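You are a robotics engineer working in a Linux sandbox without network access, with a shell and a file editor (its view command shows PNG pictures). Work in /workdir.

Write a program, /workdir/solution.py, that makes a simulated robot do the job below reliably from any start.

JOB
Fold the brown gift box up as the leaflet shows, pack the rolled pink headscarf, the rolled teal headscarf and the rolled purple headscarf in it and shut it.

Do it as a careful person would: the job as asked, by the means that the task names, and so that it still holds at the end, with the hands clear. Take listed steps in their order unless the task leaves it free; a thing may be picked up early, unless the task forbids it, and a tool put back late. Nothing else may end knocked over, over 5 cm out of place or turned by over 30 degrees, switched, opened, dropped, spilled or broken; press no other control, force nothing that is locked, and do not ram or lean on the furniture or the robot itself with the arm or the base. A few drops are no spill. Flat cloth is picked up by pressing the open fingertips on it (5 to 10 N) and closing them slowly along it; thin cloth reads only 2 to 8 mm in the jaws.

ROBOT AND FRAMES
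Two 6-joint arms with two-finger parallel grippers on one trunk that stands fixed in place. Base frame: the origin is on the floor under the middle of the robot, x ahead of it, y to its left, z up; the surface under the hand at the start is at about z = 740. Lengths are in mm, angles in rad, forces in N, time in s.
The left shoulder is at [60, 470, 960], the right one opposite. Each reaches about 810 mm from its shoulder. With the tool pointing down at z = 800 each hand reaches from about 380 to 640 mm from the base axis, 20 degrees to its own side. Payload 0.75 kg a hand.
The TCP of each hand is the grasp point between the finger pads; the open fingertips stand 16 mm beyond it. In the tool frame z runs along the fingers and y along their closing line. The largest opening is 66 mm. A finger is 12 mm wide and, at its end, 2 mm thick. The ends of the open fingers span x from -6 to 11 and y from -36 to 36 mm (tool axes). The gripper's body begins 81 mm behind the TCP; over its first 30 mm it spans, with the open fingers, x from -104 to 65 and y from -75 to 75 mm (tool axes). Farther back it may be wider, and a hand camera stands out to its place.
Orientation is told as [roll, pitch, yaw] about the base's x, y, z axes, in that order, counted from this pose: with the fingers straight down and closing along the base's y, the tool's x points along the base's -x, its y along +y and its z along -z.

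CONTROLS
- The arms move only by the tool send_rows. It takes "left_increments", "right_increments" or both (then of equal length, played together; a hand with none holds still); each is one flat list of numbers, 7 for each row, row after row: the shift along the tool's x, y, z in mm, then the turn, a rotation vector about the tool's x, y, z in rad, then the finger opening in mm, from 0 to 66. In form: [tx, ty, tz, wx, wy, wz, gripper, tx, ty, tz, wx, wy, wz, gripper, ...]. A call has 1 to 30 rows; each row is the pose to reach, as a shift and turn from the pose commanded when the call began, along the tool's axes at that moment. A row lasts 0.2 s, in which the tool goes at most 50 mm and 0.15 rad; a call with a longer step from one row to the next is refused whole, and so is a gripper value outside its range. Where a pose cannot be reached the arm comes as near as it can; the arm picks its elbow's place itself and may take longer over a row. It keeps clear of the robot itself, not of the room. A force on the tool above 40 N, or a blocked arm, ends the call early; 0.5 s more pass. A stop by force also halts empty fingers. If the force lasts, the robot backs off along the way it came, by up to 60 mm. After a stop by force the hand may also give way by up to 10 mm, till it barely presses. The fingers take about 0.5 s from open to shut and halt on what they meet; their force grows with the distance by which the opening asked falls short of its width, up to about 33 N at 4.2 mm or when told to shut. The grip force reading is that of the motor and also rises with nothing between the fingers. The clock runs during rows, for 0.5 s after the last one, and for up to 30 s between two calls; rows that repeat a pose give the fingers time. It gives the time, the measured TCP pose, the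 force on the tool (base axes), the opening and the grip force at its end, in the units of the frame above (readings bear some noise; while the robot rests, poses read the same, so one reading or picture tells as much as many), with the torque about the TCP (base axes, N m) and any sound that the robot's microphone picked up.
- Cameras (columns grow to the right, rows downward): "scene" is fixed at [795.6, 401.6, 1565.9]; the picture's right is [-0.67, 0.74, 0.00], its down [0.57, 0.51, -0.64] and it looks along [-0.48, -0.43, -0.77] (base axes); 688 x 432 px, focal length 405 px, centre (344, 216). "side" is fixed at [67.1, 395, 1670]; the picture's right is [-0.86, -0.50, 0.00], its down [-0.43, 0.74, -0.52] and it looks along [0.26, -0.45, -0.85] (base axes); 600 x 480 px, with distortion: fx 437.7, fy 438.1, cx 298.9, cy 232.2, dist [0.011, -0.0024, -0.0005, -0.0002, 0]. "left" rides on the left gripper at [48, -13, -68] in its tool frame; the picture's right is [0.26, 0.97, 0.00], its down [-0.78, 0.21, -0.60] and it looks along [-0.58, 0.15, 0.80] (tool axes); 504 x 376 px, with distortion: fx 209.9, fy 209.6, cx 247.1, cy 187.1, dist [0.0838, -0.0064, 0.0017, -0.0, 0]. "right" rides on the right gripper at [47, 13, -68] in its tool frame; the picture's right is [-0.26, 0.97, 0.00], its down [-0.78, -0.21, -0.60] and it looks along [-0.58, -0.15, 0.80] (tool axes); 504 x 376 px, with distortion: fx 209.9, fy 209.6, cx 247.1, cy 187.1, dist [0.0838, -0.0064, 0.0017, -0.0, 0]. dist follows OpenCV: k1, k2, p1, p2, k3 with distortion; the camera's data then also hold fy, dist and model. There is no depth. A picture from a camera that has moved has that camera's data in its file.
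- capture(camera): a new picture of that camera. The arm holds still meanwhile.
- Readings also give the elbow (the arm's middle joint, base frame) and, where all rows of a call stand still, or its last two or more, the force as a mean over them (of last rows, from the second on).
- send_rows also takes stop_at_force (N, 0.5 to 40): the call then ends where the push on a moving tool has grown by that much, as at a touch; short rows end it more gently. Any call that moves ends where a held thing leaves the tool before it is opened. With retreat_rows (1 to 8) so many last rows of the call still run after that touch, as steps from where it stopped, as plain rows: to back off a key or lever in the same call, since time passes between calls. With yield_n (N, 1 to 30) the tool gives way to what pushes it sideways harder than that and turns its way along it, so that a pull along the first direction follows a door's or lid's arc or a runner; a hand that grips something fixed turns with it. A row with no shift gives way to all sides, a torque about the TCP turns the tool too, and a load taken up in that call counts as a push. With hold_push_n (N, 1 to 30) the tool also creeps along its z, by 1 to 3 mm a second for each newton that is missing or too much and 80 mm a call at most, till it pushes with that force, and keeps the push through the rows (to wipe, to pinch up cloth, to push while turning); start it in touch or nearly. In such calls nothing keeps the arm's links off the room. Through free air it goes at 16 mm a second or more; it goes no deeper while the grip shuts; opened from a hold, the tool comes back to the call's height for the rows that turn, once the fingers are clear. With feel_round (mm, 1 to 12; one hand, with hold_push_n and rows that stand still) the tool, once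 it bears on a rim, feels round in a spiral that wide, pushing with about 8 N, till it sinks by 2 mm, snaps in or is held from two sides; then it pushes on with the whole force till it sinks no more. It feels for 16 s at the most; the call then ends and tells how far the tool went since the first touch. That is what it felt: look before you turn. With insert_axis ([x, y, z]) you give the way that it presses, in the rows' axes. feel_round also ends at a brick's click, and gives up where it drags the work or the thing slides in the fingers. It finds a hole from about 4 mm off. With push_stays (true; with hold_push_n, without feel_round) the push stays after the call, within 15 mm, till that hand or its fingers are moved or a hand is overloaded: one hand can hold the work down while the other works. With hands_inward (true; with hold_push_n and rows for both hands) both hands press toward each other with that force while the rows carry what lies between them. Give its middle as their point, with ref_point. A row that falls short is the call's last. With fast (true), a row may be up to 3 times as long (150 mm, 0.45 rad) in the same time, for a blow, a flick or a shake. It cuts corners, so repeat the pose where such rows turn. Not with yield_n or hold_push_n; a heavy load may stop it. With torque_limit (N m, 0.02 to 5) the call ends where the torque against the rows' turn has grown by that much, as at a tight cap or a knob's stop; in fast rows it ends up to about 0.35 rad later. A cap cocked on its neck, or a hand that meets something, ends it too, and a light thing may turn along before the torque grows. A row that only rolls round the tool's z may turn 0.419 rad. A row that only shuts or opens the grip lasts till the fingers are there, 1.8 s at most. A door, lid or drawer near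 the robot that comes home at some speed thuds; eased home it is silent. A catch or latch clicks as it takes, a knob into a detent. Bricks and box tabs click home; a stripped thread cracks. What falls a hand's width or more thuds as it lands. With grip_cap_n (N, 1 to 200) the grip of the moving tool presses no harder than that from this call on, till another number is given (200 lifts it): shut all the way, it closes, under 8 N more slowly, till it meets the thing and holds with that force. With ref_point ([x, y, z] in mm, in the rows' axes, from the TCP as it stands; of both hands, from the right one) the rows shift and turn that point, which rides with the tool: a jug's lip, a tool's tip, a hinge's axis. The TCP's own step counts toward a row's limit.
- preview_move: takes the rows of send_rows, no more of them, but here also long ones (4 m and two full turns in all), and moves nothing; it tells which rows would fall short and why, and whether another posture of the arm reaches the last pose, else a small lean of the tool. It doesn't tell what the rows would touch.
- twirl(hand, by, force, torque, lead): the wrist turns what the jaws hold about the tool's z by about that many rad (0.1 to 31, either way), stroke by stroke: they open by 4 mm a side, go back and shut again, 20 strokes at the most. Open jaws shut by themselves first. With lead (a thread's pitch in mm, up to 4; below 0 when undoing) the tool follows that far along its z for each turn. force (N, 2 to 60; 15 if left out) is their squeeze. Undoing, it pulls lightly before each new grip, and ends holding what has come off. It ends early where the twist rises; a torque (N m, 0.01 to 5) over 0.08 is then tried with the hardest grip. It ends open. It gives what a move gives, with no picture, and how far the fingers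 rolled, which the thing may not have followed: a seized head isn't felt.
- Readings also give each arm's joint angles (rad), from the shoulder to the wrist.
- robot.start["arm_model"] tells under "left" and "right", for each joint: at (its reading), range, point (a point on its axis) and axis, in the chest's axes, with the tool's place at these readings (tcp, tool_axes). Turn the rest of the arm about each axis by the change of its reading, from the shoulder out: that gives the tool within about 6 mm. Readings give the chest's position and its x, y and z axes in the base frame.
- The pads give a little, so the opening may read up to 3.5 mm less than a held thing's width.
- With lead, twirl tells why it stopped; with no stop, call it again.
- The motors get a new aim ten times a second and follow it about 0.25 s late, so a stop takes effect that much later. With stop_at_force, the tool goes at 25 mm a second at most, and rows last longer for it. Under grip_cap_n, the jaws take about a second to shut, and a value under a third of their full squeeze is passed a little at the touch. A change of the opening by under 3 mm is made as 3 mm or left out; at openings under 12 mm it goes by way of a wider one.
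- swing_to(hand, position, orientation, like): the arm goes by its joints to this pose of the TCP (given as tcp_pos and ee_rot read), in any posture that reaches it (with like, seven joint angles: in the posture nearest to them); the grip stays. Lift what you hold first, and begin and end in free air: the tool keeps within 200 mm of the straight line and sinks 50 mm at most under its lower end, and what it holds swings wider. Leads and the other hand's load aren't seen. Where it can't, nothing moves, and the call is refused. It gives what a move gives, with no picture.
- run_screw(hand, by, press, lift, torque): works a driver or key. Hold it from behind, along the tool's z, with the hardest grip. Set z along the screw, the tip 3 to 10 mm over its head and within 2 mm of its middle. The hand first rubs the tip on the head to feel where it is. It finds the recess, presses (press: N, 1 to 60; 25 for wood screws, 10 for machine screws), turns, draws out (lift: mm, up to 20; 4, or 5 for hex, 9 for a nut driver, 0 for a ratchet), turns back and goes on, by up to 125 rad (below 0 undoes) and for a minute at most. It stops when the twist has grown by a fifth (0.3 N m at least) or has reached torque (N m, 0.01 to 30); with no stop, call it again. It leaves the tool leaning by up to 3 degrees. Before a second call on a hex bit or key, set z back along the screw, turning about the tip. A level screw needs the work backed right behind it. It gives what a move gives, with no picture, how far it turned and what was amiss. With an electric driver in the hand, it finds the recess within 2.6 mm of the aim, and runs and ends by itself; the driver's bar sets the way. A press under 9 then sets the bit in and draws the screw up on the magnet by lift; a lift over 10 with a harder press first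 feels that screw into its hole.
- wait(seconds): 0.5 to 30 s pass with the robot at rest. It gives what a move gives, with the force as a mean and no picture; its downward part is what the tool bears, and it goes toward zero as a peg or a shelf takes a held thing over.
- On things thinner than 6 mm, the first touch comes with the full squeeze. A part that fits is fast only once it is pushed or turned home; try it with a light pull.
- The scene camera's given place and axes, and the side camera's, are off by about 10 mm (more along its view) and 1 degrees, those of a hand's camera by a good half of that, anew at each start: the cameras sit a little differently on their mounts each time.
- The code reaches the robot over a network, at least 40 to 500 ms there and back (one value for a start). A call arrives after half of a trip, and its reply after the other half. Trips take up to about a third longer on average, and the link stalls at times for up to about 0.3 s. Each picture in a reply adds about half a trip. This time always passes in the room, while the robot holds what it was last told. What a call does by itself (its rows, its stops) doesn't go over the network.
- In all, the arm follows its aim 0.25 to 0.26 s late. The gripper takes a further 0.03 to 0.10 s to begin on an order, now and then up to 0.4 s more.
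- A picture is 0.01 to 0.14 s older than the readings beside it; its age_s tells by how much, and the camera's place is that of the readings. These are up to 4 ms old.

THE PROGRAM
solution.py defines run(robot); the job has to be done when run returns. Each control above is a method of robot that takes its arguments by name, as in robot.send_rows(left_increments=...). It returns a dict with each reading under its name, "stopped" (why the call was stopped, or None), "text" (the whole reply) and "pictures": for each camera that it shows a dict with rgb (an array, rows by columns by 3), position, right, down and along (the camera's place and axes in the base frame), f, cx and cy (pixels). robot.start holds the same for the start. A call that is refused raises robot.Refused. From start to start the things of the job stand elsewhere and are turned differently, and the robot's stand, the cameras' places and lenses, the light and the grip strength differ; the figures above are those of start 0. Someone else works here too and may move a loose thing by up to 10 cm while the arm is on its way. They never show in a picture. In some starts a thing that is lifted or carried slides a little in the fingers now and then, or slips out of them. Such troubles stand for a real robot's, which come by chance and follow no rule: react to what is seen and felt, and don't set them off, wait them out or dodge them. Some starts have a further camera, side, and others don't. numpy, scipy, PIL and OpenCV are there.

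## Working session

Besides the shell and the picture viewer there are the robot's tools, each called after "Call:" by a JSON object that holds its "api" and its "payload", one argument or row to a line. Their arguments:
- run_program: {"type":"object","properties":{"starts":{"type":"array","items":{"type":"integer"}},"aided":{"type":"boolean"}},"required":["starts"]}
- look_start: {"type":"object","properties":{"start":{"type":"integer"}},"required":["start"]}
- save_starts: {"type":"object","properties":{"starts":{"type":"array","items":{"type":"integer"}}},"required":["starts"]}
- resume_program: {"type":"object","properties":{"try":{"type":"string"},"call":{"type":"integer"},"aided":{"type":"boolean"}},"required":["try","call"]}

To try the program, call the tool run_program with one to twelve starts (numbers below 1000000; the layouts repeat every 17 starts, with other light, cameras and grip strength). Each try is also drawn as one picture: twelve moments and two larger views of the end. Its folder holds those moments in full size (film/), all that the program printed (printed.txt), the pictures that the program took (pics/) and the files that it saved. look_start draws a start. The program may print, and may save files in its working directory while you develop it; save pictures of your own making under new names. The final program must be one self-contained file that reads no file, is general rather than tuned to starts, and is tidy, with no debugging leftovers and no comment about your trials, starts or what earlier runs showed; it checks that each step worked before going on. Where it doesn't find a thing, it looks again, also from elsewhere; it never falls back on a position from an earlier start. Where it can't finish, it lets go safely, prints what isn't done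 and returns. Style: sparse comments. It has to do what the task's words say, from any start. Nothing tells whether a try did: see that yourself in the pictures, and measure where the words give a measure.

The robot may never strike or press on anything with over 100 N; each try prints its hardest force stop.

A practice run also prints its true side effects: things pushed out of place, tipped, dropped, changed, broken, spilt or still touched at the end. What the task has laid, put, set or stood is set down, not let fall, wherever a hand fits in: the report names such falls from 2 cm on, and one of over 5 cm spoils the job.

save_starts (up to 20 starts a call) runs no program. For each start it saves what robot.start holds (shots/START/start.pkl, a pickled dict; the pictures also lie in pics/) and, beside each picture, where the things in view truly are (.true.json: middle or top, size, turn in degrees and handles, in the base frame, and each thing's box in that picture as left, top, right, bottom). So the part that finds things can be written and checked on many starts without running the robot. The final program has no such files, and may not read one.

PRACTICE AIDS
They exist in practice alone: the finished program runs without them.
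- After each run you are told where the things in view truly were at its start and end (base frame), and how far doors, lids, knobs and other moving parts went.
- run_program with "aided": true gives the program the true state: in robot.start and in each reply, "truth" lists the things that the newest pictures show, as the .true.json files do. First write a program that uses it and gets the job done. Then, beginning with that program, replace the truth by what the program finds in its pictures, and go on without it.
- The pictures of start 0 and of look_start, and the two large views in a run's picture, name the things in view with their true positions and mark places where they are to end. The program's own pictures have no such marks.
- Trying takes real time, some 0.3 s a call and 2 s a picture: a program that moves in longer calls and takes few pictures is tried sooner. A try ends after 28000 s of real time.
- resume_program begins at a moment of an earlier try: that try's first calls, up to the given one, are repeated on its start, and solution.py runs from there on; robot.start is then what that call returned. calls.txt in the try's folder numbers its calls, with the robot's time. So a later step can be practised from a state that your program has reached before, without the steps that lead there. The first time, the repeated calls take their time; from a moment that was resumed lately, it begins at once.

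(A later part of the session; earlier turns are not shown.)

```bash
cd /workdir && cat src/70_lid.py src/90_job.py
```

```text
# ---------------------------------------------------------------- the lid

POISED = 154


def on_card(box, name, x, y, R, finger=0, width=0.0):
    """The pose in which a fingertip touches a panel's outer face."""
    F, t = box.frames()[name]
    return backed(touch_pose(F @ vec(x, y, 0) + t, R, finger, width), box, name, width)[0]


class Closer(Folder):
    def swung(self, angle):
        """The box with its lid turned by so much from flat: the back wall goes first."""
        back = min(max(0.6 * angle, angle - 9), 90)
        return self.box.copy(back=back, lid=angle - back)

    def lid_poses(self, lean, flip, angles):
        """One finger pushes the lid over; at the last the other one backs the back wall."""
        crease, poses = Crease(self.box, "back"), []
        widths = np.interp(angles, (100, 120, 147, POISED), (6, 66, 66, 52.5))
        for angle, width in zip(angles, widths):
            R = crease.axes(np.interp(angle, (30, 100, 140, 155, 180), (55, 48, 35, 33, 9)), lean, flip)
            reach = np.interp(angle, (50, 95, 125, 140), (124, 110, 62, 48))
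            poses.append(on_card(self.swung(angle), "lid", 0, 119.5 + reach, R, -flip, width))
        return poses, widths

    def lid_moves(self, angles):
        return [Move(self.left, *self.lid_poses(*how, angles), abs(how[0]) / 4, how) for how in product((0, 10, -10, -20), (1, -1))]

    def wing_poses(self, R, angles):
        poses = []
        for angle in angles:
            F, t = self.swung(angle).frames()["wing-"]
            turned = turn(self.box.way(rad(angle) * 0.45, 0, 0)) @ R
            poses.append((F @ vec(-92 - 25, 210, CARD) + t - turned @ vec(TIP_X, 0, TIP_Z), turned))
        return poses

    def hoist(self, R):
        """Takes the lid up by its near wing, so far that fingers fit under it afterwards."""
        hand, poses = self.left, self.wing_poses(R, np.arange(0, 65, 4))
        self.go(hand, raised(poses[0], 40), 30)
        self.slide(hand, poses[0], step=8)
        self.settle(hand, within=1.5)
        self.follow(hand, poses[:1] * 4, 1)
        self.debug("gripped", hand)
        self.drive(hand, poses, chunk=5, limit=14)
        self.debug("hoisted", hand, None, ("scene",))
        self.unload(hand)
        self.follow(hand, poses[:6:-1])
        self.follow(hand, poses[7:8] * 3, 30)
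        self.lift(hand, 50)

    def push_lid(self, how, top):
        hand, rest = self.left, self.rest("back")
        poses, widths = self.lid_poses(*how, np.linspace(rest - 3, top, int((top - rest) / 5) + 2))
        start = poses[0][0] + self.box.way(0, 46, 0), poses[0][1]
        self.go(hand, start, widths[0])
        self.slide(hand, poses[0], step=8)
        self.drive(hand, poses, widths, chunk=4, limit=18)
        return poses

    def plan_back(self):
        swept = np.vstack([self.standing(box=self.swung(a)) for a in (0, 50, 80, 100)])
        holds = self.holds([((30 - y) / 15, (x, y)) for x in (0, 30) for y in (-10, 10, 30)], swept, [self.right])
        grips = []
        for lean, flip in product((10, 20, 28), (1, -1)):
            R = self.box.R @ aim((0, -np.sin(rad(lean)), -np.cos(rad(lean))), (0, flip, 0))
            grips.append(Move(self.left, self.wing_poses(R, (0, 30, 64)), 30, abs(lean - 20) / 5, R))
        score, grip, hold = self.pair(self.rate(grips, self.standing(family("back"))), holds)
        other, work, _ = self.pair(self.rate(self.lid_moves((20, 50, 100)), self.standing(family("back"))), [hold])
        return min(score, other), grip, work, hold

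    def raise_back(self):
        score, grip, work, hold = self.plan_back()
        self.hold(hold, 16)
        self.debug(f"back {score:.0f} {grip.how[:, 2]} {work.how} {hold.how[0]} {hold.how[1][:, 2]}", hold.hand)
        if self.rest("back") < 12:
            self.hoist(grip.how)
            self.expect(hold.hand, back=21, lid=3)
            self.locate("lid")
            if self.rest("back") < 12:
                raise Failed("the lid stayed flat")
        poses = self.push_lid(work.how, 101)
        self.debug("up", self.left, None, ("scene",))
        self.unload(self.left)
        self.follow(self.left, [pose for pose, a in zip(poses[::-1], range(12))])
        self.slide(self.left, (self.left.pose()[0] + self.box.way(0, 35, 0), self.left.pose()[1]), step=10)
        self.expect(hold.hand, back=36, lid=2)
        self.lift(hold.hand, 25)

    def plan_close(self):
        swept = np.vstack([self.standing(family("front"), self.swung(a)) for a in (100, 125, 140)])
        works = self.rate(self.lid_moves((45, 90, 130, 155, 168)), self.standing(family("back") + family("front")))
        holds = self.holds([(0, (0, -68.5))], swept, [self.right], width=0, height=52, leans=(48,))
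        return self.pair(works, holds)

    def nudge(self, hand, way, step=8):
        p, R = hand.pose()
        self.slide(hand, (p + self.box.way(*way), R), step=step)

    def tuck(self, how, R):
        """While the left hand bears the lid down, the right one bends the flap in behind the front wall."""
        left, right = self.hands
        start, rest = self.rest("back"), self.box.angles["flap"]
        flap = lambda lid, angle: on_card(self.swung(lid).copy(flap=angle), "flap", 0, 252.7 + 30, R)
        self.slide(right, (flap(start, rest)[0] + self.box.way(0, -18, 15), R), step=10)
        self.settle(right, within=2)
        self.slide(right, flap(start, rest), step=6)
        for lid, angle in [(start, a) for a in np.linspace(rest + 10, 103, 5)] + [(a, 103) for a in np.linspace(start, 167, 6)[1:]]:
            goals = {left: self.joints(left, self.lid_poses(*how, (lid - start + POISED,))[0]), right: self.joints(right, [flap(lid, angle)])}
            if None in goals.values():
                raise Failed("the flap is out of reach")
            force = self.box.way(0, 10 * (angle - rest) / (103 - rest), 0)
            for _ in range(3):
                self.play({h: [(path[0], h.grip)] for h, path in goals.items()}, {left: -force, right: force})
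                for h in self.hands:
                    miss = self.miss(h)
                    h.load = h.load + 0.6 * (h.goal - h.q) * np.clip(miss - 1, 0, 10) / (miss + 1e-6)
                if self.miss(left) < 3.5 and self.miss(right) < 2.5 or max(np.linalg.norm(h.force) for h in self.hands) > 21:
                    break
            if lid == start and angle > 102:
                self.debug(f"bent L{left.force} m{self.miss(right):.1f}", right)
        self.debug(f"tucked L{left.force}", right)
        self.unload(right)
        self.unload(left)
        self.play({h: [(h.goal, h.grip)] for h in self.hands}, {left: -UP * 4, right: np.zeros(3)})
        self.nudge(right, (0, -45, 35), 10)
        self.box = self.swung(166).copy(flap=92)

    def close(self):
        left, right = self.hands
        score, work, hold = self.plan_close()
        R = hold.how[1]
        self.hold(hold, 20)
        self.debug(f"close {score:.0f} {work.how} {R[:, 2]}", right)
        self.push_lid(work.how, 100)
        self.drive(left, *self.lid_poses(*work.how, range(105, 141, 5)), chunk=4, limit=12)
        self.expect(right)
        self.lift(right, 8)
        self.nudge(right, (0, -50, 55), 10)
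        for _ in range(4):
            self.drive(left, *self.lid_poses(*work.how, (145, 148, 151, POISED)), chunk=4, limit=12)
            self.box = self.swung(POISED)
            self.peek("lid", "flap")
            self.tuck(work.how, R)
            self.peek("lid", "flap")
            if self.box.angles["flap"] > 76 and self.rest("back") > 160:
                break
            self.nudge(right, (0, -5, 20))
        else:
            raise Failed("the flap stayed outside")
        poses = [on_card(self.swung(a), "lid", 0, 240, R) for a in (167, 171, 175, 178, 180, 180.5)]
        self.slide(right, raised(poses[0], 15), step=10)
        self.drive(right, poses, chunk=2, limit=16)
        self.debug("pressed", right, None, ("scene", "right"))
        self.unload(left)
        self.nudge(left, (0, 60, 50))
        self.lift(right, 15)
        self.nudge(right, (0, -70, 40))
        # Until the lid is seen to stay shut, the hands keep clear of where it would spring to.
        self.seen, self.box = self.box.copy(back=89, lid=91, flap=88).angles, self.box.copy(back=50, lid=52, flap=50)


# ---------------------------------------------------------------- the job

@dataclass
class Step:
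    title: str
    panel: str
    plan: Callable
    act: Callable
    done: Callable
    zone: tuple
    enough: float
    wish: tuple = (396, -25)

    def area(self, box):
        """Points on the piece of table that the hands work over."""
        x0, x1, y0, y1 = self.zone
        return box.at(np.array(list(product(np.linspace(x0, x1, 9), np.linspace(y0, y1, 9), (0,)))))


class Job(Packer):
    def steps(self):
        def crease(title, name, top, least, *where, plan=self.plan_sweep, act=self.sweep):
            return Step(title, name, lambda: plan(name, top), lambda: act(name, top), lambda: self.rest(name) > least, *where)

        def ear(title, name, zone):
            return crease(title, name, 158, 68, zone, 3, plan=self.plan_ear, act=self.ear)

        def scarf(name):
            return Step(f"packing the {name} headscarf", "base", None, lambda: self.pack(name), lambda: self.packed(name), None, 0)

        angle = lambda name: self.box.angles[name]
        return [
            crease("raising the far side", "side+", 151, 76, (-40, 185, -70, 70), 6, (370, -25)),
            crease("raising the near side", "side-", 151, 76, (-185, 40, -70, 70), 6),
            ear("folding in the far front ear", "front ear+", (-40, 125, -150, 20)),
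            ear("folding in the far back ear", "back ear+", (-40, 125, -20, 150)),
            ear("folding in the near front ear", "front ear-", (-165, 40, -150, 20)),
            ear("folding in the near back ear", "back ear-", (-165, 40, -20, 150)),
            crease("creasing the wall top", "top", 108, 45, (-70, 70, -240, 0), -4),
            Step("rolling the front wall in", "front", self.plan_roll, self.roll,
                 lambda: self.locked, (-70, 70, -290, 50), 2),
            crease("folding in the far wing", "wing+", 176, 80, (-40, 172, 160, 240), 6, (385, -60)),
            crease("folding in the near wing", "wing-", 176, 80, (-175, 40, 160, 240), 6, (396, -60)),
            crease("creasing the flap", "flap", 98, 36, (-70, 70, 150, 350), 6, (390, -60)),
            Step("raising the back wall", "lid", self.plan_back, self.raise_back, lambda: self.rest("back") > 28,
                 (-150, 130, -180, 310), 7, (380, -60)),
            *map(scarf, HUES),
            Step("shutting the lid", "lid", None, self.close, lambda: angle("back") > 80 and self.rest("back") > 174, None, 0),
        ]

    def borne(self, step, box):
        """Whether the table lies under the base, and under the fingers that are to take a panel up."""
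        points = box.points(["base", step.panel])
        return self.on_table(points[points[:, 2] < TABLE + 9] - (10, 0, 0))

    def rim_free(self, name, box):
        if "side" not in name and "wing" not in name:
            return True
        crease = Crease(box, name)
        rim = np.array([crease.at(crease.width, 0, 0.6 * side * min(crease.half, 50)) for side in (-1, 1)])
        return any(p[0] > 234 and self.leaflet_gap(p[None] + 30 * crease.out) > 0 for p in rim)

    def merit(self, step, box):
        """How well a step can be done with the box in some place, if the scarves are out of the way."""
        known, self.box, self.scarves = (self.box, self.scarves), box, {}
        try:
            return step.plan()[0] - 10 * (not self.borne(step, box))
        except Failed:
            return -20
        finally:
            self.box, self.scarves = known

    def best_place(self, step):
        places = []
        for x, y, yaw in product(range(272, 441, 6), range(-145, 176, 20), range(-24, 25, 4)):
            cost = np.linalg.norm((x - step.wish[0], 0.35 * (y - step.wish[1]), 2.5 * yaw))
            places.append((cost + 0.1 * np.hypot(x - self.box.x, y - self.box.y), x, y, rad(yaw)))
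        tried = []
        for cost, *place in sorted(places):
            box = Box(*place, self.box.angles)
            if (self.rim_free(step.panel, box) and self.leaflet_gap(box.points()) > 6 and self.borne(step, box)
                    and all(np.linalg.norm((place - vec(b.x, b.y, b.yaw)) * (1, 0.35, 140)) > 7 + len(tried) / 2 for _, b in tried)):
                tried.append((self.merit(step, box) - cost / 60, box))
                if tried[-1][0] > step.enough + 1 or len(tried) > 24:
                    break
        return max(tried, key=lambda t: t[0], default=(-20, None))

    def clear(self, points):
        """Moves the scarves that lie near the points out of all the steps' way."""
        near = cKDTree(points[:, :2])
        for name, scarf in self.scarves.items():
            if scarf and near.query(scarf.points()[:, :2])[0].min() < 22:
                later = [s.area(Box(*s.wish, 0)) for s in self.steps() if s.zone and not s.done()]
                self.set_aside(name, np.vstack([points] + later))

    def place(self, step):
        """Drags the box to where both hands have room for a step."""
        for attempt in range(3):
            merit = self.merit(step, self.box)
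            if merit >= step.enough - attempt:
                break
            better, target = self.best_place(step)
            if better < merit + 0.5 + attempt:
                break
            track = self.track(target)
            self.clear(np.vstack([b.points() for b in track[::3] + track[-1:]]))
            self.drag(track, self.standing())
            self.locate("base")
        self.clear(step.area(self.box))

    def attempt(self, title, act):
        try:
            act()
            return True
        except (Failed, self.robot.Refused) as trouble:
            print(f"{title}: {trouble}")
            self.withdraw()
            return False

    def insist(self, title, act):
        if not any(self.attempt(title, act) for _ in range(3)):
            raise Failed(f"{title} failed")

    def work(self, step):
        for _ in range(7):
            self.attempt(step.title, lambda: (step.plan and self.place(step), step.act()))
            self.insist("looking at the box", lambda: self.locate(step.panel))
            if step.done():
                return
        raise Failed(f"{step.title} failed")


def run(robot):
    job = Job(robot)
    steps = job.steps()
    try:
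        job.insist("looking at the table", job.survey)
        while steps:
            job.work(steps[0])
            del steps[0]
        print("The box is folded, packed and shut.")
    except Failed as trouble:
        print(f"Stopped, as {trouble}. Not done: {', '.join(step.title for step in steps)}.")
    job.withdraw()
    for hand in job.hands:
        job.attempt("taking the hands away", lambda: job.park(hand))
```

```bash
cd /workdir && cat src/10_kin.py src/20_rig.py src/40_box.py
```

```text
"""Folds a mailer box from its flat blank, packs three rolled scarves in it and shuts it."""
import re
from dataclasses import dataclass
from itertools import product
from typing import Callable

import cv2
import numpy as np
from scipy.ndimage import binary_closing, map_coordinates
from scipy.optimize import least_squares
from scipy.spatial import cKDTree
from scipy.spatial.transform import Rotation

TABLE = 740.0
UP = np.array([0.0, 0.0, 1.0])
rad = np.radians


class Failed(Exception):
    pass


# ---------------------------------------------------------------- geometry

def vec(*v):
    return np.array(v, float)


def unit(v):
    return v / (np.sqrt((v * v).sum(-1, keepdims=True)) + 1e-12)


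def cross(a, b):
    return vec(a[1] * b[2] - a[2] * b[1], a[2] * b[0] - a[0] * b[2], a[0] * b[1] - a[1] * b[0])


def turn(v):
    return cv2.Rodrigues(np.asarray(v, float))[0]


def turn_of(R):
    return Rotation.from_matrix(R).as_rotvec()


def rot_y(a):
    c, s = np.cos(a), np.sin(a)
    return np.array([[c, 0, s], [0, 1, 0], [-s, 0, c]])


def rot_z(a):
    c, s = np.cos(a), np.sin(a)
    return np.array([[c, -s, 0], [s, c, 0], [0, 0, 1]])


def aim(z, x):
    """Tool axes with the fingers along z and the camera side towards x."""
    z = unit(vec(*z))
    x = unit(vec(*x) - z * np.dot(x, z))
    return np.array([x, cross(z, x), z]).T


def wrap(a, period=2 * np.pi):
    return (a + period / 2) % period - period / 2


# ---------------------------------------------------------------- arms

UPPER, FORE, REACH, TOOL, CRANK = 305.94, 300.0, 604.3, 199.7, 0.1974
Q_LOW = vec(-2.9, -1.7, 0.33, -2.9, 0.25, -2.95)
Q_HIGH = vec(2.9, 1.17, 3.0, 2.9, 2.12, 2.95)
STIFF = vec(70, 190, 190, 60, 110, 20)
BAND = vec(7, 12, 7, 4, 4, 7) / 1000
SAG = vec(0, 10, 3, 0, 4, 0) / 1000
MOST_GIVE = 64.0
TIP_X, TIP_Z = 2.6, 16.0


class Hand:
    """One arm. Its joints read off by `offset`, and trail their aim by `sag` and friction."""

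    def __init__(self, name, reading):
        self.name = name
        self.side = 1 if name == "left" else -1
        self.shoulder = vec(60, 470 * self.side, 960)
        self.offset, self.shift, self.lean = np.zeros(6), np.zeros(3), np.eye(3)
        self.eye = vec(47.65, -12.75 * self.side, -68.4)
        self.eye_axes = np.array([[0.2558 * self.side, 0.9667, 0], [-0.7757, 0.2053 * self.side, -0.5967],
                                  [-0.5769, 0.1526 * self.side, 0.8024]]).T
        self.mount = None
        self.sag, self.way, self.load = SAG.copy(), np.zeros(6), np.zeros(6)
        self.read(reading)
        self.aimed = self.q.copy()
        self.goal = self.q.copy()
        self.grip, self.holding, self.laden = float(np.clip(self.width, 0, 66)), None, False

    def read(self, r):
        mirror = vec(-1, 1, 1, -1, 1, -1) if self.side > 0 else 1
        self.q = np.array(r[self.name + "_joint angles"])[[0, 1, 3, 4, 5, 6]] * mirror
        self.width = r[self.name + "_width"]
        self.squeeze = r[self.name + "_grip_force"]
        self.force = np.array(r[self.name + "_force"], float)

    def chain(self, q):
        base = rot_z(q[0])
        fore = base @ rot_y(q[1] + q[2])
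        R = fore @ rot_z(q[3]) @ rot_y(q[4]) @ rot_z(q[5])
        elbow = UPPER * (base @ rot_y(q[1] + CRANK))[:, 2]
        return elbow, elbow + FORE * fore[:, 2], R

    def nominal(self, q):
        _, wrist, R = self.chain(q)
        return self.shoulder + wrist + TOOL * R[:, 2], R

    def pose(self, q=None):
        _, wrist, R = self.chain((self.q if q is None else q) + self.offset)
        return self.shoulder + self.shift + self.lean @ (wrist + TOOL * R[:, 2]), self.lean @ R

    def solve(self, p, R, slack=0.0):
        """The joint readings for a true pose, or None if it is out of reach by more than slack."""
        w = self.lean.T @ (p - TOOL * R[:, 2] - self.shoulder - self.shift)
        if not 100 < np.linalg.norm(w) < REACH + slack:
            return None
        d = min(np.linalg.norm(w), REACH)
        swing, dip = np.arctan2(w[1], w[0]), np.arctan2(np.hypot(w[0], w[1]), w[2])
        upper = dip - np.arccos((UPPER ** 2 + d * d - FORE ** 2) / (2 * UPPER * d))
        fore = dip + np.arccos((FORE ** 2 + d * d - UPPER ** 2) / (2 * FORE * d))
        M = (self.lean @ rot_z(swing) @ rot_y(fore)).T @ R
        q = vec(swing, upper - CRANK, fore - upper + CRANK, np.arctan2(M[1, 2], M[0, 2]),
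                np.arccos(np.clip(M[2, 2], -1, 1)), np.arctan2(M[2, 1], -M[2, 0])) - self.offset
        legal = np.clip(q, Q_LOW, Q_HIGH)
        return legal if np.abs(legal - q).max() <= slack / 250 else None

    def jacobian(self, q, point=(TIP_X, 0, TIP_Z)):
        at = lambda p, R: p + R @ point
        here = at(*self.nominal(q))
        return np.stack([(at(*self.nominal(q + e)) - here) * 1e4 for e in np.eye(6) * 1e-4], 1)

    def give(self, q, force):
        """How far beyond a posture the joints have to be aimed for the tips to push with a force."""
        J = self.jacobian(q)
        give = J.T @ force / 1000 / STIFF
        return give * MOST_GIVE / max(np.linalg.norm(J @ give), MOST_GIVE)

    def stride(self, path, length):
        """The longest step on a joint path, as a share of what a row may go."""
        poses = [self.nominal(q) for q in path]
        return max(max(np.linalg.norm(b - a) / length, np.linalg.norm(turn_of(A.T @ B)) / 0.135)
                   for (a, A), (b, B) in zip(poses, poses[1:]))

    def learn(self, change):
        self.sag = np.clip(self.sag + change, SAG - 0.02, SAG + 0.02)

    def tip(self):
        p, R = self.pose()
        return p + R @ (TIP_X, 0, TIP_Z)

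    def drift(self):
        """How far the box has dragged a hand that holds it down."""
        return np.zeros(3) if self.holding is None else (self.tip() - self.anchor) * (1, 1, 0)

    def eye_pose(self, q=None):
        p, R = self.pose(q)
        return p + R @ self.eye, R @ self.eye_axes


class Rig:
    """Plays joint paths on the robot, leading each joint by its friction."""

    def __init__(self, robot):
        self.robot = robot
        self.left, self.right = self.hands = [Hand(n, robot.start) for n in ("left", "right")]
        self.clicks = 0

    def other(self, hand):
        return self.right if hand is self.left else self.left

    def note(self, reply):
        for hand in self.hands:
            hand.read(reply)
        self.clicks += sum(line.count("click") for line in reply["text"].split("\n") if line.startswith("heard"))
        return reply

    @staticmethod
    def lead(hand, path, push):
        aims, here, way = [], hand.q, hand.way
        forces = np.broadcast_to(0 if push is None else push, (len(path), 3))
        for i, (q, _) in enumerate(path):
            step = q - here
            moving = (np.abs(step) > 0.0015) & (hand.holding is None)
            way = np.where(moving, np.sign(step), way if i or hand.holding is not None else 0)
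            here = np.where(moving, q, here)
            a = q - hand.sag + BAND * way + hand.load
            if push is not None:
                a = a + hand.give(q, forces[i])
            aims.append(a)
        hand.way = way
        return aims

    def play(self, paths, push=None, **options):
        """paths: {hand: [(joints, opening), ...]}; push: {hand: force that its tips put on the world}."""
        push = push or {}
        count = max(map(len, paths.values()))
        paths = {h: list(p) + [p[-1]] * (count - len(p)) for h, p in paths.items()}
        before = {h: h.q.copy() for h in paths}
        aims = {h: self.lead(h, p, push.get(h)) for h, p in paths.items()}
        self.stream({h: list(zip(aims[h], [grip for _, grip in paths[h]])) for h in paths}, options)
        for h, path in paths.items():
            h.goal = path[-1][0]
            if h not in push and not h.load.any():
                moved = (np.abs(h.q - before[h]) > 0.004) & (h.way != 0)
                h.learn(np.where(moved, 0.4, 0) * np.clip(h.q - h.goal, -0.015, 0.015))

    def stream(self, aims, options, first=44):
        """Sends aims as rows of legal length, and goes on where a call ended because a grip lost touch."""
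        rows = {h: [(h.aimed, h.grip)] for h in aims}
        for i, targets in enumerate(zip(*aims.values())):
            parts = 0
            while not parts or max(h.stride(line, 44 if i else first) for h, line in lines.items()) > 1:
                parts += 1
                lines = {h: np.linspace(rows[h][-1][0], q, parts + 1) for h, (q, _) in zip(aims, targets)}
            for h, (_, grip) in zip(aims, targets):
                rows[h] += [(q, grip) for q in lines[h][1:]]
        for i in range(1, len(rows[h]), 30):
            args = {}
            for h in rows:
                p0, R0 = h.nominal(h.aimed)
                flat = []
                for a, grip in rows[h][i:i + 30]:
                    p, R = h.nominal(a)
                    flat += [*(R0.T @ (p - p0)), *turn_of(R0.T @ R), np.clip(grip, 0, 66)]
                args[h.name + "_increments"] = [float(x) for x in flat]
                h.aimed, h.grip = a, grip
            reply = self.note(self.robot.send_rows(**args, **options))
            if not reply["stopped"] and "out of reach" not in reply["text"]:
                continue
            self.trouble(reply)
            if lost := re.search(r"stopped in row (\d+).*left the tool", reply["text"]):
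                rest = {h: path[i + int(lost[1]) - 1:] for h, path in rows.items()}
                count = len(rest[h])
                for h in self.hands:
                    rest.setdefault(h, [(h.aimed, h.grip)] * count)
                    h.aimed = h.q.copy()
                return self.stream(rest, options, first=9)
            self.realign()
            raise Failed(reply["stopped"] or "a pose was out of reach")

    def realign(self):
        """After a call that was cut short, tells each arm to stay where it is."""
        for hand in self.hands:
            hand.aimed, hand.goal, hand.load = hand.q.copy(), hand.q.copy(), np.zeros(6)
            p, R = hand.nominal(hand.q)
            angles = Rotation.from_matrix(R * (-1, 1, -1)).as_euler("xyz")
            try:
                self.note(self.robot.swing_to(hand=hand.name, position=p.tolist(), orientation=angles.tolist()))
            except self.robot.Refused:
                pass

    def trouble(self, reply):
        pass

    def settle(self, *hands, within=1.2, tries=4):
        for _ in range(tries):
            off = [h for h in hands if self.miss(h) > within]
            if not off:
                return
            for h in off:
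                stuck = np.abs(h.q - h.goal) > 0.002
                h.learn(np.where(stuck, 0.5, 0) * np.clip(h.q - h.goal, -0.01, 0.01))
            self.play({h: [(h.goal, h.grip)] for h in off})

    @staticmethod
    def miss(hand):
        (p, R), (g, G) = hand.pose(), hand.pose(hand.goal)
        return max(np.linalg.norm(p + R @ (0, y, TIP_Z) - g - G @ (0, y, TIP_Z)) for y in (-30, 30))


# ---------------------------------------------------------------- the box

CARD = 3.0


def mirrored(half):
    return half + [(-x, y) for x, y in half[::-1]]


def box_panels():
    """name: (parent, a point on its crease, its way out from the crease, outline), all in the flat blank."""
    panels = {
        "base": (None, (0, 0), (0, 0), mirrored([(96.5, -71.5), (96.5, 71.5)])),
        "front": ("base", (0, -71.5), (0, -1), mirrored([(98, -119.5), (98, -71.5)])),
        "top": ("front", (0, -119.5), (0, -1), mirrored([(93.7, -126.3), (94, -119.5)])),
        "inner": ("top", (0, -126.3), (0, -1), mirrored([(91, -172), (93.7, -126.3)])),
        "back": ("base", (0, 71.5), (0, 1), mirrored([(96.7, 71.5), (96.7, 119.5)])),
        "lid": ("back", (0, 119.5), (0, 1), mirrored([(93, 119.5), (93, 252.7)])),
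        "flap": ("lid", (0, 252.7), (0, 1), mirrored([(87, 252.7), (76, 292.5)])),
    }
    for s, tag in ((1, "+"), (-1, "-")):
        shape = lambda *corners: [(s * x, y) for x, y in corners][::s]
        panels["side" + tag] = ("base", (s * 96.5, 0), (s, 0), shape((96.5, -68), (144.5, -68), (144.5, 68), (96.5, 68)))
        panels["front ear" + tag] = ("side" + tag, (0, -68), (0, -1),
                                     shape((100, -68), (100, -127.2), (133.3, -127.2), (142.8, -108), (142.8, -68)))
        panels["back ear" + tag] = ("side" + tag, (0, 68), (0, 1),
                                    shape((100, 68), (142.8, 68), (142.8, 104.5), (133, 124), (100, 124)))
        panels["wing" + tag] = ("lid", (s * 92, 0), (s, 0), shape((93, 126.3), (101, 128), (110, 134.3), (120, 147),
                                                                  (132, 169.5), (132, 231), (93, 245.8)))
    return panels


PANELS = box_panels()
RIM = [(0, -172), (35, -172), (37, -175), (69, -175), (71, -172), (91, -172), (94, -119.5), (98, -119.5), None,
       (100, -127.2), (133.3, -127.2), (142.8, -108), (142.8, -68), (144.5, -68), (144.5, 68), (142.8, 68),
       (142.8, 104.5), (133, 124), (100, 124), None, (93, 126.3), (101, 128), (110, 134.3), (120, 147), (132, 169.5),
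       (132, 231), (93, 245.8), (93, 252.7), (87, 252.7), (76, 292.5), (0, 292.5), None,
       (35, -67), (35, -62.3), (71, -62.3), (71, -67), (35, -67)]


def rim_points(step=4):
    """Points on the flat blank's upper rim and the way out of the card at each."""
    points, outs = [], []
    for a, b in zip(RIM, RIM[1:]):
        if a and b and (length := np.hypot(b[0] - a[0], b[1] - a[1])) > 12:
            t = (vec(*b) - a) / length
            for s in np.arange(3, length - 2.9, step):
                for side in (1, -1):
                    points.append((*((a + t * s) * (side, 1)), CARD))
                    outs.append((side * t[1], -t[0], 0))
    return np.array(points), np.array(outs)


RIM_POINTS, RIM_OUTS = rim_points()


def family(name):
    return [name] + [n for child, panel in PANELS.items() if panel[0] == name for n in family(child)]


class Box:
    def __init__(self, x, y, yaw, angles=None):
        self.x, self.y, self.yaw = x, y, yaw
        self.angles = dict.fromkeys(PANELS, 0.0) | (angles or {})

    def copy(self, **angles):
        return Box(self.x, self.y, self.yaw, self.angles | angles)

    @property
    def R(self):
        return rot_z(self.yaw)

    def at(self, *p):
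        return vec(self.x, self.y, TABLE) + np.asarray(p[0] if len(p) == 1 else p, float) @ self.R.T

    def way(self, *d):
        return self.R @ vec(*d)

    def frames(self):
        """For each panel the turn and shift that take it from the flat blank into the room."""
        frames = {"base": (self.R, self.at(0, 0, 0))}
        for name, (parent, crease, out, _) in PANELS.items():
            if parent:
                R, t = frames[parent]
                fold = turn(vec(out[1], -out[0], 0) * rad(self.angles[name]))
                pivot = vec(*crease, CARD / 2)
                frames[name] = R @ fold, t + R @ (pivot - fold @ pivot)
        return frames

    def points(self, names=PANELS):
        frames = self.frames()
        return np.vstack([PANEL_POINTS[n] @ frames[n][0].T + frames[n][1] for n in names])


def panel_points(outline, step=10):
    corners = np.array(outline, np.float32)
    axes = [np.linspace(a, b, int((b - a) / step) + 2) for a, b in zip(corners.min(0), corners.max(0))]
    grid = [(x, y) for x in axes[0] for y in axes[1] if cv2.pointPolygonTest(corners, (x, y), True) > -0.1]
    return np.array([(x, y, CARD / 2) for x, y in grid + outline])


PANEL_POINTS = {name: panel_points(panel[3]) for name, panel in PANELS.items()}


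def fit_flat(view, box, reaches=(24, 16, 10, 6, 4, 3, 3)):
    """The camera's true pose, fitted to the flat blank's rim: place, axes, information and points used."""
    P, out = box.at(RIM_POINTS), RIM_OUTS @ box.R.T
    along = np.cross(out, UP)
    p, R = view.p, view.R
    for reach in reaches:
        uv = view.project(P, p, R)
        n = unit(view.project(P + along / 2, p, R) - uv)[:, ::-1] * (1, -1)
        n *= np.sign(((view.project(P + out / 2, p, R) - uv) * n).sum(1))[:, None]
        steps = np.arange(-reach, reach + 0.1, 0.5)
        line = uv[:, None] + steps[:, None] * n[:, None]
        drop = sample(view.warm, line - 1.5 * n[:, None]) - sample(view.warm, line + 1.5 * n[:, None])
        off, height = peak(drop * view.clear(line), steps)
        ok = (height > 12) & view.clear(uv) & ((P - p) @ R[:, 2] > 20)
        J = np.stack([((view.project(P, p + e[:3], turn(e[3:]) @ R) - uv) * n).sum(1) / e.sum()
                      for e in np.diag([0.1] * 3 + [1e-4] * 3)], 1)
        weight = ok * 1.0
        for _ in range(8):
            info = (J.T * weight) @ J
            x = np.linalg.solve(info + np.diag([1e-3] * 3 + [100] * 3) * reach, (J.T * weight) @ off)
            weight = ok / (1 + ((off - J @ x) / max(reach / 8, 0.5)) ** 2)
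        p, R = p + x[:3], turn(x[3:]) @ R
    return p, R, info, int((weight > 0.5).sum())


def calibrate(hands, views, box):
    """Finds both arms' reading errors and the blank's place from hand pictures of the flat blank."""
    fits = []
    for view in views:
        p, R, info, count = fit_flat(view, box)
        if count > 50:
            spread = np.linalg.inv(info + np.diag([1e-4] * 3 + [1] * 3)) * 0.3 + np.diag([0.6 ** 2] * 3 + [0.0015 ** 2] * 3)
            fits.append((view, p, R, np.linalg.cholesky(np.linalg.inv(spread)).T))
    prior = vec(*[.012, .008, .008, .05, .035, .03, 9, 9, 1.5, .003, .003, .008, .008, .008] * 2, 50, 50, .3)
    tip, middle = vec(TIP_X, 0, TIP_Z), box.at(0, 0, 0)

    def errors(x):
        for h, v in zip(hands, (x[:14], x[14:28])):
            h.offset, h.shift, h.lean = v[:6].copy(), v[6:9].copy(), turn([v[9], v[10], 0])
            h.eye, h.eye_axes = tip + turn(v[11:]) @ (h.mount[0] - tip), turn(v[11:]) @ h.mount[1]
        B = rot_z(x[30])
        out = []
        for view, p, R, weight in fits:
            q, Q = view.hand.eye_pose(view.q)
            out.append(weight @ np.r_[B.T @ (q - middle - (x[28], x[29], 0)) + middle - p, turn_of(B.T @ Q @ R.T)])
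        return np.concatenate(out + [x / prior])

    x = least_squares(errors, np.zeros(31), loss="soft_l1", f_scale=1.5, x_scale=prior).x
    misfit = np.sqrt((errors(x)[:-31].reshape(-1, 6) ** 2).mean(1))
    for view in views:
        view.p, view.R = view.hand.eye_pose(view.q)
    return Box(box.x + x[28], box.y + x[29], box.yaw + x[30]), [f[0] for f, m in zip(fits, misfit) if m < 2.5], misfit
```

```bash
cd /workdir && cat src/45_room.py src/50_moves.py
```

```text
# ---------------------------------------------------------------- clearance

def outside(d):
    """Signed distance from a block, given how far a point is beyond its three pairs of faces."""
    return np.sqrt((np.maximum(d, 0) ** 2).sum(0)) + np.minimum(d.max(0), 0)


def solid_gap(points, low, high):
    """Signed distance from each point to the nearest of some upright blocks."""
    points = points.T[:, None]
    return outside(np.maximum(low.T[..., None] - points, points - high.T[..., None])).min(0)


def skin(low, high, step=22):
    """Points on a block's edges."""
    axes = [np.linspace(a, b, int((b - a) / step) + 2) for a, b in zip(low, high)]
    grid = np.stack(np.meshgrid(*axes), -1).reshape(-1, 3)
    return grid[((grid == low) | (grid == high)).sum(1) >= 2]


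BODY = np.array([[(-26, -77, -104), (26, 77, -79)], [(-106, -33, -137), (30, 33, -81)],
                 [(25, -28, -100), (66, 28, -58)], [(-42, -42, -240), (42, 42, -135)]], float)
CARGO = np.array([[(-52, -22, -20), (57, 22, 22)]], float)
BODY_SKIN = np.vstack([skin(*block) for block in BODY])
PLATE = np.array([[(-300, -600, 780), (170, 600, 840)], [(-20, 390, 840), (140, 550, 1000)],
                  [(-20, -550, 840), (140, -390, 1000)]], float)


FINGER_EDGES = np.vstack([finger_corners(0, s, d)[4:] for s in (-1, 1) for d in range(0, 70, 2)])
FINGER_SKIN = np.vstack([finger_corners(0, s, d)[4:] for s in (-1, 1) for d in (0, 15, 30, 48, 65)])


def opened(points, width):
    return points + np.sign(points) * (0, width / 2, 0)


def finger_gap(points, width):
    """Signed distance from points in the tool frame to the tapering fingers."""
    x, y, d = points[:, 0], np.abs(points[:, 1]) - width / 2, TIP_Z - points[:, 2]
    along = np.clip(d, 0, 97)
    wide = np.minimum(along, 70)
    return outside(np.array([0.95 * np.maximum(-2.3 - 0.32 * wide - x, x - 7.6 - 0.237 * wide), np.maximum(-d, d - 97),
                             np.maximum(0.22 + 0.082 * along - y, 0.95 * (y - np.minimum(2.3 + 0.348 * along, 75 - width / 2)))]))


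class Shape:
    """One arm in one posture."""

    def __init__(self, hand, q, width):
        self.p, self.R = hand.pose(q)
        self.width, self.blocks = width, np.vstack([BODY, CARGO]) if hand.laden else BODY
        elbow, wrist, _ = hand.chain(q)
        self.forearm = hand.shoulder + wrist + np.arange(7)[:, None] / 6 * (elbow - wrist)
        self.body = self.p + BODY_SKIN @ self.R.T
        self.fingers = self.p + opened(FINGER_SKIN, width) @ self.R.T

    def gap(self, points):
        points = (points - self.p) @ self.R
        points = points[(np.abs(points - (-20, 0, -110)) < (135, 125, 175)).all(1)]
        if not len(points):
            return 48.0
        return min(solid_gap(points, self.blocks[:, 0], self.blocks[:, 1]).min(), finger_gap(points, self.width).min())

    def gap_to_arm(self, other):
        between = np.linalg.norm(self.forearm[:, None] - other.forearm, axis=2).min() - 90
        for a, b in ((self, other), (other, self)):
            arm = solid_gap((b.forearm - a.p) @ a.R, BODY[:, 0], BODY[:, 1]).min() - 45
            between = min(between, arm, a.gap(np.vstack([b.body, b.fingers])))
        return between


class Leaflet:
    """The leaning card on its stand: the middle of its foot, and the way it leans back."""
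    WIDTH, DEPTH, HEIGHT, LEAN = 420.0, 193.0, 265.0, rad(35)

    def __init__(self, x, y, yaw):
        self.foot, self.R = vec(x, y, TABLE), rot_z(yaw)

    def gap(self, points):
        x, y, z = ((points - self.foot) @ self.R).T
        return outside(np.array([np.maximum(z * np.sin(self.LEAN) - x * np.cos(self.LEAN), x - self.DEPTH - 20),
                                 np.abs(y) - self.WIDTH / 2, z - self.HEIGHT]))


def room_gap(shape, leaflet):
    """How far an arm is from the table, the robot's own stand and the leaflet."""
    points = np.vstack([shape.body, shape.fingers])
    gaps = [shape.body[:, 2].min() - TABLE - 10, solid_gap(shape.forearm[:4], PLATE[:, 0], PLATE[:, 1]).min() - 40]
    if points[:, 0].min() < 230:
        gaps.append(solid_gap(points, PLATE[:, 0], PLATE[:, 1]).min())
    if leaflet:
        gaps += [leaflet.gap(points).min(), leaflet.gap(shape.forearm).min() - 45]
    return min(gaps)


def ease(q):
    """How far a posture is from the ends of the arm's range, about in millimetres."""
    return min(100 * (q - Q_LOW).min(), 100 * (Q_HIGH - q).min())


def touch_pose(point, R, finger=0, width=0.0):
    """The tool pose that puts a fingertip's lowest corner (finger 0: the point between both) on a point."""
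    x = TIP_X - 4.95 * np.clip(R[2, 0] * 10, -1, 1)
    return point - R @ vec(x, finger * (width / 2 + 0.22), TIP_Z), R


def between(a, b, step):
    """Poses from a to b on the straight line, without a."""
    (p0, R0), (p1, R1) = a, b
    r = turn_of(R0.T @ R1)
    n = int(np.ceil(max(np.linalg.norm(p1 - p0) / step, np.linalg.norm(r) * 300 / step, 1)))
    return [(p0 + (p1 - p0) * t, R0 @ turn(r * t)) for t in np.arange(1, n + 1) / n]


def joint_line(a, b, step=0.09):
    n = int(np.ceil(max(np.abs((b - a) * (1.3, 1.3, 1.3, 0.8, 0.8, 0.7)).max() / step, 1)))
    return [a + (b - a) * t for t in np.arange(1, n + 1) / n]


def raised(pose, by):
    return pose[0] + by * UP, pose[1]


def backed(pose, box, name, width=0.0):
    """Backs the fingers off a panel's outer face until they just touch it; also tells how far."""
    (p, R), (F, t) = pose, box.frames()[name]
    points = (p + opened(FINGER_EDGES, width) @ R.T - t) @ F
    corners = np.array(PANELS[name][3])
    over = np.all((points[:, :2] > corners.min(0)) & (points[:, :2] < corners.max(0)), axis=1)
    depth = points[over, 2].max(initial=0)
    return (p - depth * F[:, 2], R), depth


# ---------------------------------------------------------------- moving about

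BRACE = vec(0.55, 0.55, 0)


def worth(room):
    return min(room, 9 + 0.25 * room)


def card_room(gap):
    return min(12 + gap, 3 + 2 * gap)


class Move:
    def __init__(self, hand, poses, width, cost, how=None):
        self.hand, self.poses, self.width, self.cost, self.how = hand, poses, width, cost, how
        self.path, self.shapes, self.room, self.aim = [], [], 0.0, None

    def lean_on(self, force, index):
        """The posture that the arm is told while it pushes; the robot keeps that clear of the other arm's, too."""
        q = self.path[index]
        self.aim = Shape(self.hand, q + self.hand.give(q, force), self.shapes[index].width)
        return self


class Mover(Rig):
    """Moves the hands round what is on the table."""

    def __init__(self, robot):
        super().__init__(robot)
        self.box, self.leaflet, self.scarves = None, None, {}

    def things(self):
        clouds = [s.points() for s in self.scarves.values() if s] + ([self.box.points()] if self.box else [])
        return np.vstack(clouds + [np.zeros((1, 3))])

    def shape(self, hand):
        return Shape(hand, hand.goal, hand.grip)

    def joints(self, hand, poses, slack=10):
        path = []
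        for pose in poses:
            q = hand.solve(*pose, slack)
            if q is None or path and np.abs(q - path[-1]).max() > 1.2:
                return None
            path.append(q)
        return path

    def follow(self, hand, poses, grip=None, push=None, slack=10, **options):
        """While this hand pushes, a hand that holds the box down leans the other way."""
        path, other = self.joints(hand, poses, slack), self.other(hand)
        if path is None:
            raise Failed(f"the {hand.name} hand can't reach")
        paths = {hand: list(zip(path, np.broadcast_to(hand.grip if grip is None else grip, len(path))))}
        pushes = {} if push is None else {hand: np.array(push)}
        if pushes and other.holding is not None:
            paths[other], pushes[other] = [(other.goal, other.grip)], other.holding - pushes[hand] * BRACE
        self.play(paths, pushes, **options)

    def slide(self, hand, pose, grip=None, step=25, **options):
        self.follow(hand, between(hand.pose(hand.goal), pose, step), grip, **options)

    def route(self, hand, q, width):
        """The clearest of some ways to a posture: straight there, or up, across and down."""
        things, other = self.things(), self.shape(self.other(hand))
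        ends = hand.pose(hand.goal), hand.pose(q)

        def gap(q):
            s = Shape(hand, q, width)
            return min(room_gap(s, self.leaflet), s.gap(things), s.gap_to_arm(other), s.fingers[:, 2].min() - TABLE)

        def way_up(pose, q, height, back):
            top = pose[0] - back * pose[1][:, 2] * (1, 1, 0) + UP * max(height - pose[0][2], 0), pose[1]
            path = [q]
            for step in between(pose, top, 25):
                if (nxt := hand.solve(*step)) is None or np.abs(nxt - path[-1]).max() > 0.5:
                    break
                path.append(nxt)
            return path

        best = None
        first, last = gap(hand.goal), gap(q)
        for height, back, home in [(0, 0, False)] + [(TABLE + h, b, home) for home in (False, True)
                                                     for h in (70, 120, 190, 270) for b in (0, h)]:
            up, down = way_up(ends[0], hand.goal, height, back), way_up(ends[1], q, height, back)
            stops = [up[-1]] + [self.home(hand)] * home + [down[-1]]
            path = up[1:] + [x for a, b in zip(stops, stops[1:]) for x in joint_line(a, b)] + down[-2::-1]
            places = np.array([hand.pose(x)[0] for x in path])
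            need = np.minimum(20, np.minimum(first + 0.1 * np.linalg.norm(places - ends[0][0], axis=1),
                                             last + 0.1 * np.linalg.norm(places - ends[1][0], axis=1)) - 2)
            gaps = np.array([gap(x) for x in path])
            if best is None or (gaps - need).min() > best[0]:
                best = (gaps - need).min(), path, places, gaps
            if best[0] >= 0:
                break
        # The arm cuts corners by about half a step, so steps are short where room is scarce.
        spare, path, places, gaps = best
        steps = np.linalg.norm(np.diff(np.vstack([ends[0][0], places]), axis=0), axis=1)
        parts = np.ceil(steps / np.maximum(10, 1.2 * np.minimum(gaps, np.r_[first, gaps[:-1]])) + 1e-6).astype(int)
        return spare, [x for a, b, n in zip([hand.goal] + path, path, parts) for x in np.linspace(a, b, n + 1)[1:]]

    def go(self, hand, pose, grip=None):
        q, grip = hand.solve(*pose, 10), hand.grip if grip is None else grip
        if q is None:
            raise Failed(f"the {hand.name} hand can't reach")
        spare, path = self.route(hand, q, max(grip, hand.grip))
        other = self.other(hand)
        if spare < 0 and other.holding is None and np.abs(other.goal - self.home(other)).max() > 0.1:
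            self.play({other: [(x, other.grip) for x in self.route(other, self.home(other), other.grip)[1]]})
            spare, path = self.route(hand, q, max(grip, hand.grip))
        if spare < -15:
            raise Failed(f"no free way for the {hand.name} hand")
        self.play({hand: [(x, grip) for x in path]})

    @staticmethod
    def home_pose(hand):
        return vec(290, 370 * hand.side, 990), aim(-UP, (-1, 0, 0))

    def home(self, hand):
        return hand.solve(*self.home_pose(hand))

    def park(self, *hands):
        for hand in hands:
            self.go(hand, self.home_pose(hand))

    def rate(self, options, avoid, card=card_room):
        """The moves that the arms can make, best first; each gets its room and its cost."""
        rated = []
        for move in options:
            path = move.path = self.joints(move.hand, move.poses, 0)
            if path is None:
                continue
            move.room = min([ease(q) + 8 for q in path] + [22])
            for q, width in zip(path, np.broadcast_to(move.width, len(path))):
                move.shapes.append(shape := Shape(move.hand, q, width))
                move.room = min(move.room, room_gap(shape, self.leaflet), card(shape.gap(avoid)))
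                if move.room <= -3:
                    break
            else:
                rated.append(move)
        return sorted(rated, key=lambda m: m.cost - worth(m.room))

    @staticmethod
    def pair(works, holds):
        """The best move of one hand together with a hold by the other."""
        best = -99, None, None
        hope = lambda pair: worth(min(m.room for m in pair)) - sum(m.cost for m in pair)
        pairs = sorted((p for p in product(works, holds) if p[0].hand is not p[1].hand), key=hope, reverse=True)
        for work, hold in pairs[:6000]:
            room, cost = min(work.room, hold.room), work.cost + hold.cost
            if worth(room) - cost <= best[0]:
                break
            if work.aim and hold.aim:
                room = min(room, work.aim.gap_to_arm(hold.aim))
            for shape in work.shapes[::-1]:
                if room > -3 and worth(room) - cost > best[0]:
                    room = min(room, shape.gap_to_arm(hold.shapes[-1]) - 3)
            if room > -3 and worth(room) - cost > best[0]:
                best = worth(room) - cost, work, hold
        if not best[1]:
            raise Failed("no room for both hands")
        return best

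    def holds(self, spots, avoid, hands=None, later=(), width=36, height=CARD, leans=(20, 33, 43)):
        """Ways to press both tips on flat card, now and as the box lies later."""
        options, box = [], self.box
        for hand, (cost, spot), lean, way, flip in product(hands or self.hands, spots, leans, (-60, -30, 0, 30), (1, -1)):
            back = rot_z(hand.side * rad(90 - way))[:, 0]
            R = aim(-UP * np.cos(rad(lean)) - back * np.sin(rad(lean)), back * flip)
            poses = [touch_pose(b.at(*spot, height), rot_z(b.yaw - box.yaw) @ R) for b in (box, *later)]
            options.append(Move(hand, [raised(poses[0], 25)] + poses, width, cost + lean / 12 + abs(way) / 40, (spot, R)))
        return self.rate(options, avoid)

    def make_room(self, move):
        other = self.other(move.hand)
        if other.holding is None and min(s.gap_to_arm(self.shape(other)) for s in move.shapes) < 30:
            self.park(other)

    def hold(self, move, force):
        hand = move.hand
        self.make_room(move)
        self.go(hand, move.poses[0], move.width)
        self.confirm(hand)
        self.slide(hand, raised(move.poses[1], 1), step=8)
        hand.holding = self.press(hand, -UP * force)
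        hand.anchor = hand.tip()
        return hand.holding

    def leaflet_gap(self, points):
        return self.leaflet.gap(points).min() if self.leaflet else 99.0

    def track(self, target):
        """Places of the box on its way to a target, kept back from the leaflet."""
        start, end = (vec(b.x, b.y, b.yaw) for b in (self.box, target))
        count = int(np.abs((end - start) * (1, 1, 250)).max() / 6) + 3
        places = start + np.clip(np.arange(-15, count + 16) / count, 0, 1)[:, None] * (end - start)
        need = min(6, *(self.leaflet_gap(b.points()) for b in (self.box, target))) - 0.5
        for place in places:
            while self.leaflet_gap(Box(*place, target.angles).points()) < need:
                place[0] -= 3
        order = np.arange(len(places))
        places[:, 0] = (places[:, 0] + 9 * np.abs(order - order[:, None])).min(1)
        keep = np.r_[True, np.abs(np.diff(places, axis=0)).max(1) > 1e-6]
        return [Box(*place, target.angles) for place in places[keep]]

    def drag(self, track, avoid):
        """Slides the box over the table under both hands."""
        box, later = self.box, track[len(track) // 3::len(track) // 3 + 1] + track[-1:]
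        flat = lambda *names: all(abs(box.angles[n]) < 4 for n in names)
        fore = [25, -10, -40] + [-98] * flat("front") + [-150] * flat("front", "top")
        hind = [165, 200, 232] + [272] * flat("flap")
        right, left = (self.holds([(abs(x) / 20 + abs(y - ys[-1]) / 12, (x, y)) for x in (-35, 0, 35) for y in ys], avoid, [hand], later,
                                  leans=(8, 22, 38)) for hand, ys in ((self.right, fore), (self.left, hind)))
        _, *moves = self.pair(right, left)
        paths = {}
        for m in moves:
            spot, R = m.how
            path = self.joints(m.hand, [touch_pose(b.at(*spot, CARD), rot_z(b.yaw - box.yaw) @ R) for b in track])
            if path is None:
                raise Failed("the box can't be dragged there")
            paths[m.hand] = [(q, m.width) for q in path]
        down = {m.hand: self.hold(m, 16) for m in moves}
        for hand in paths:
            hand.holding = None
        pull = dict.fromkeys(paths, 5.0)
        for i in range(0, len(track) + 24, 6):
            parts = {h: path[i:i + 6] or path[-1:] * 2 for h, path in paths.items()}
            ahead = {h: (h.pose(part[-1][0])[0] - h.pose()[0]) * (1, 1, 0) for h, part in parts.items()}
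            ways = {h: a / max(np.linalg.norm(a), 5) for h, a in ahead.items()}
            self.play(parts, {h: down[h] + pull[h] * ways[h] for h in paths})
            lags = {h: h.pose(h.goal)[0] - h.pose()[0] for h in paths}
            for h, lag in lags.items():
                pull[h] += np.clip(0.2 * lag @ ways[h], -2, 2)
                down[h] = down[h] + 0.3 * (h.force[2] - 16) * UP
            if i + 6 >= len(track) and max(np.linalg.norm(lag[:2]) for lag in lags.values()) < 4:
                break
        self.debug(f"dragged to {vec(track[-1].x, track[-1].y, track[-1].yaw * 57.3)} lag {np.array(list(lags.values()))[:, :2].ravel()}")
        self.box = track[-1]
        for m in moves:
            self.unload(m.hand)
        for m in moves:
            self.lift(m.hand)

    def drive(self, hand, poses, grip=None, chunk=1, limit=30):
        """Follows poses on the box against a spring: what the arm trails by is added to its aim as it goes."""
        other, grips = self.other(hand), np.broadcast_to(hand.grip if grip is None else grip, len(poses))
        for end in [*range(chunk, len(poses), chunk), len(poses)]:
            part = slice((end - 1) // chunk * chunk, end)
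            for _ in range(3 if chunk == 1 or end == len(poses) else 1):
                path = self.joints(hand, [(p + other.drift(), R) for p, R in poses[part]])
                if path is None:
                    return False
                paths, push = {hand: list(zip(path, grips[part]))}, {}
                if other.holding is not None:
                    paths[other], push[other] = [(other.goal, other.grip)], other.holding + hand.force * BRACE
                self.play(paths, push)
                if np.linalg.norm(hand.force) > limit:
                    return False
                miss, part = self.miss(hand), slice(end - 1, end)
                hand.load = hand.load + 0.7 * (hand.goal - hand.q) * np.clip(miss - 1.5, 0, 12) / (miss + 1e-6)
                if miss < 4:
                    break
        return True

    def unload(self, hand):
        hand.goal, hand.load, hand.holding = hand.q.copy(), np.zeros(6), None

    def press(self, hand, force):
        """Leans the tips on what they touch; returns the push that the joints are told."""
        push = force * 0.8
        for _ in range(3):
            self.play({hand: [(hand.goal, hand.grip)] * 2}, {hand: push})
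            lack = force + hand.force
            if np.linalg.norm(lack) < 0.2 * np.linalg.norm(force) + 1:
                break
            push = push + 0.7 * lack
        return push

    def lift(self, hand, by=25, grip=None):
        self.unload(hand)
        self.play({hand: [(hand.goal, hand.grip)]}, {hand: np.zeros(3)})
        p, R = hand.pose()
        self.follow(hand, between((p, R), (p + by * UP, R), 10), grip, slack=40)

    def withdraw(self):
        """Lets go of everything and takes both hands up, whatever they touch."""
        self.realign()
        for hand in self.hands:
            hand.holding = None
        for hand in sorted(self.hands, key=lambda h: -h.pose()[0][2]):
            for way in (UP - hand.pose()[1][:, 2], UP, -hand.pose()[1][:, 2]):
                try:
                    if hand.pose()[0][2] < TABLE + 110:
                        grip = min(hand.width + 12 * (hand.squeeze > 4 and hand.width > 1.5), 66)
                        self.play({hand: [(hand.q, grip)] * 3}, {hand: np.zeros(3)}, grip_cap_n=200)
                        hand.laden = False
                        self.slide(hand, (hand.pose()[0] + 65 * unit(way), hand.pose()[1]), step=10, slack=25)
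                    break
                except Failed:
                    continue
```

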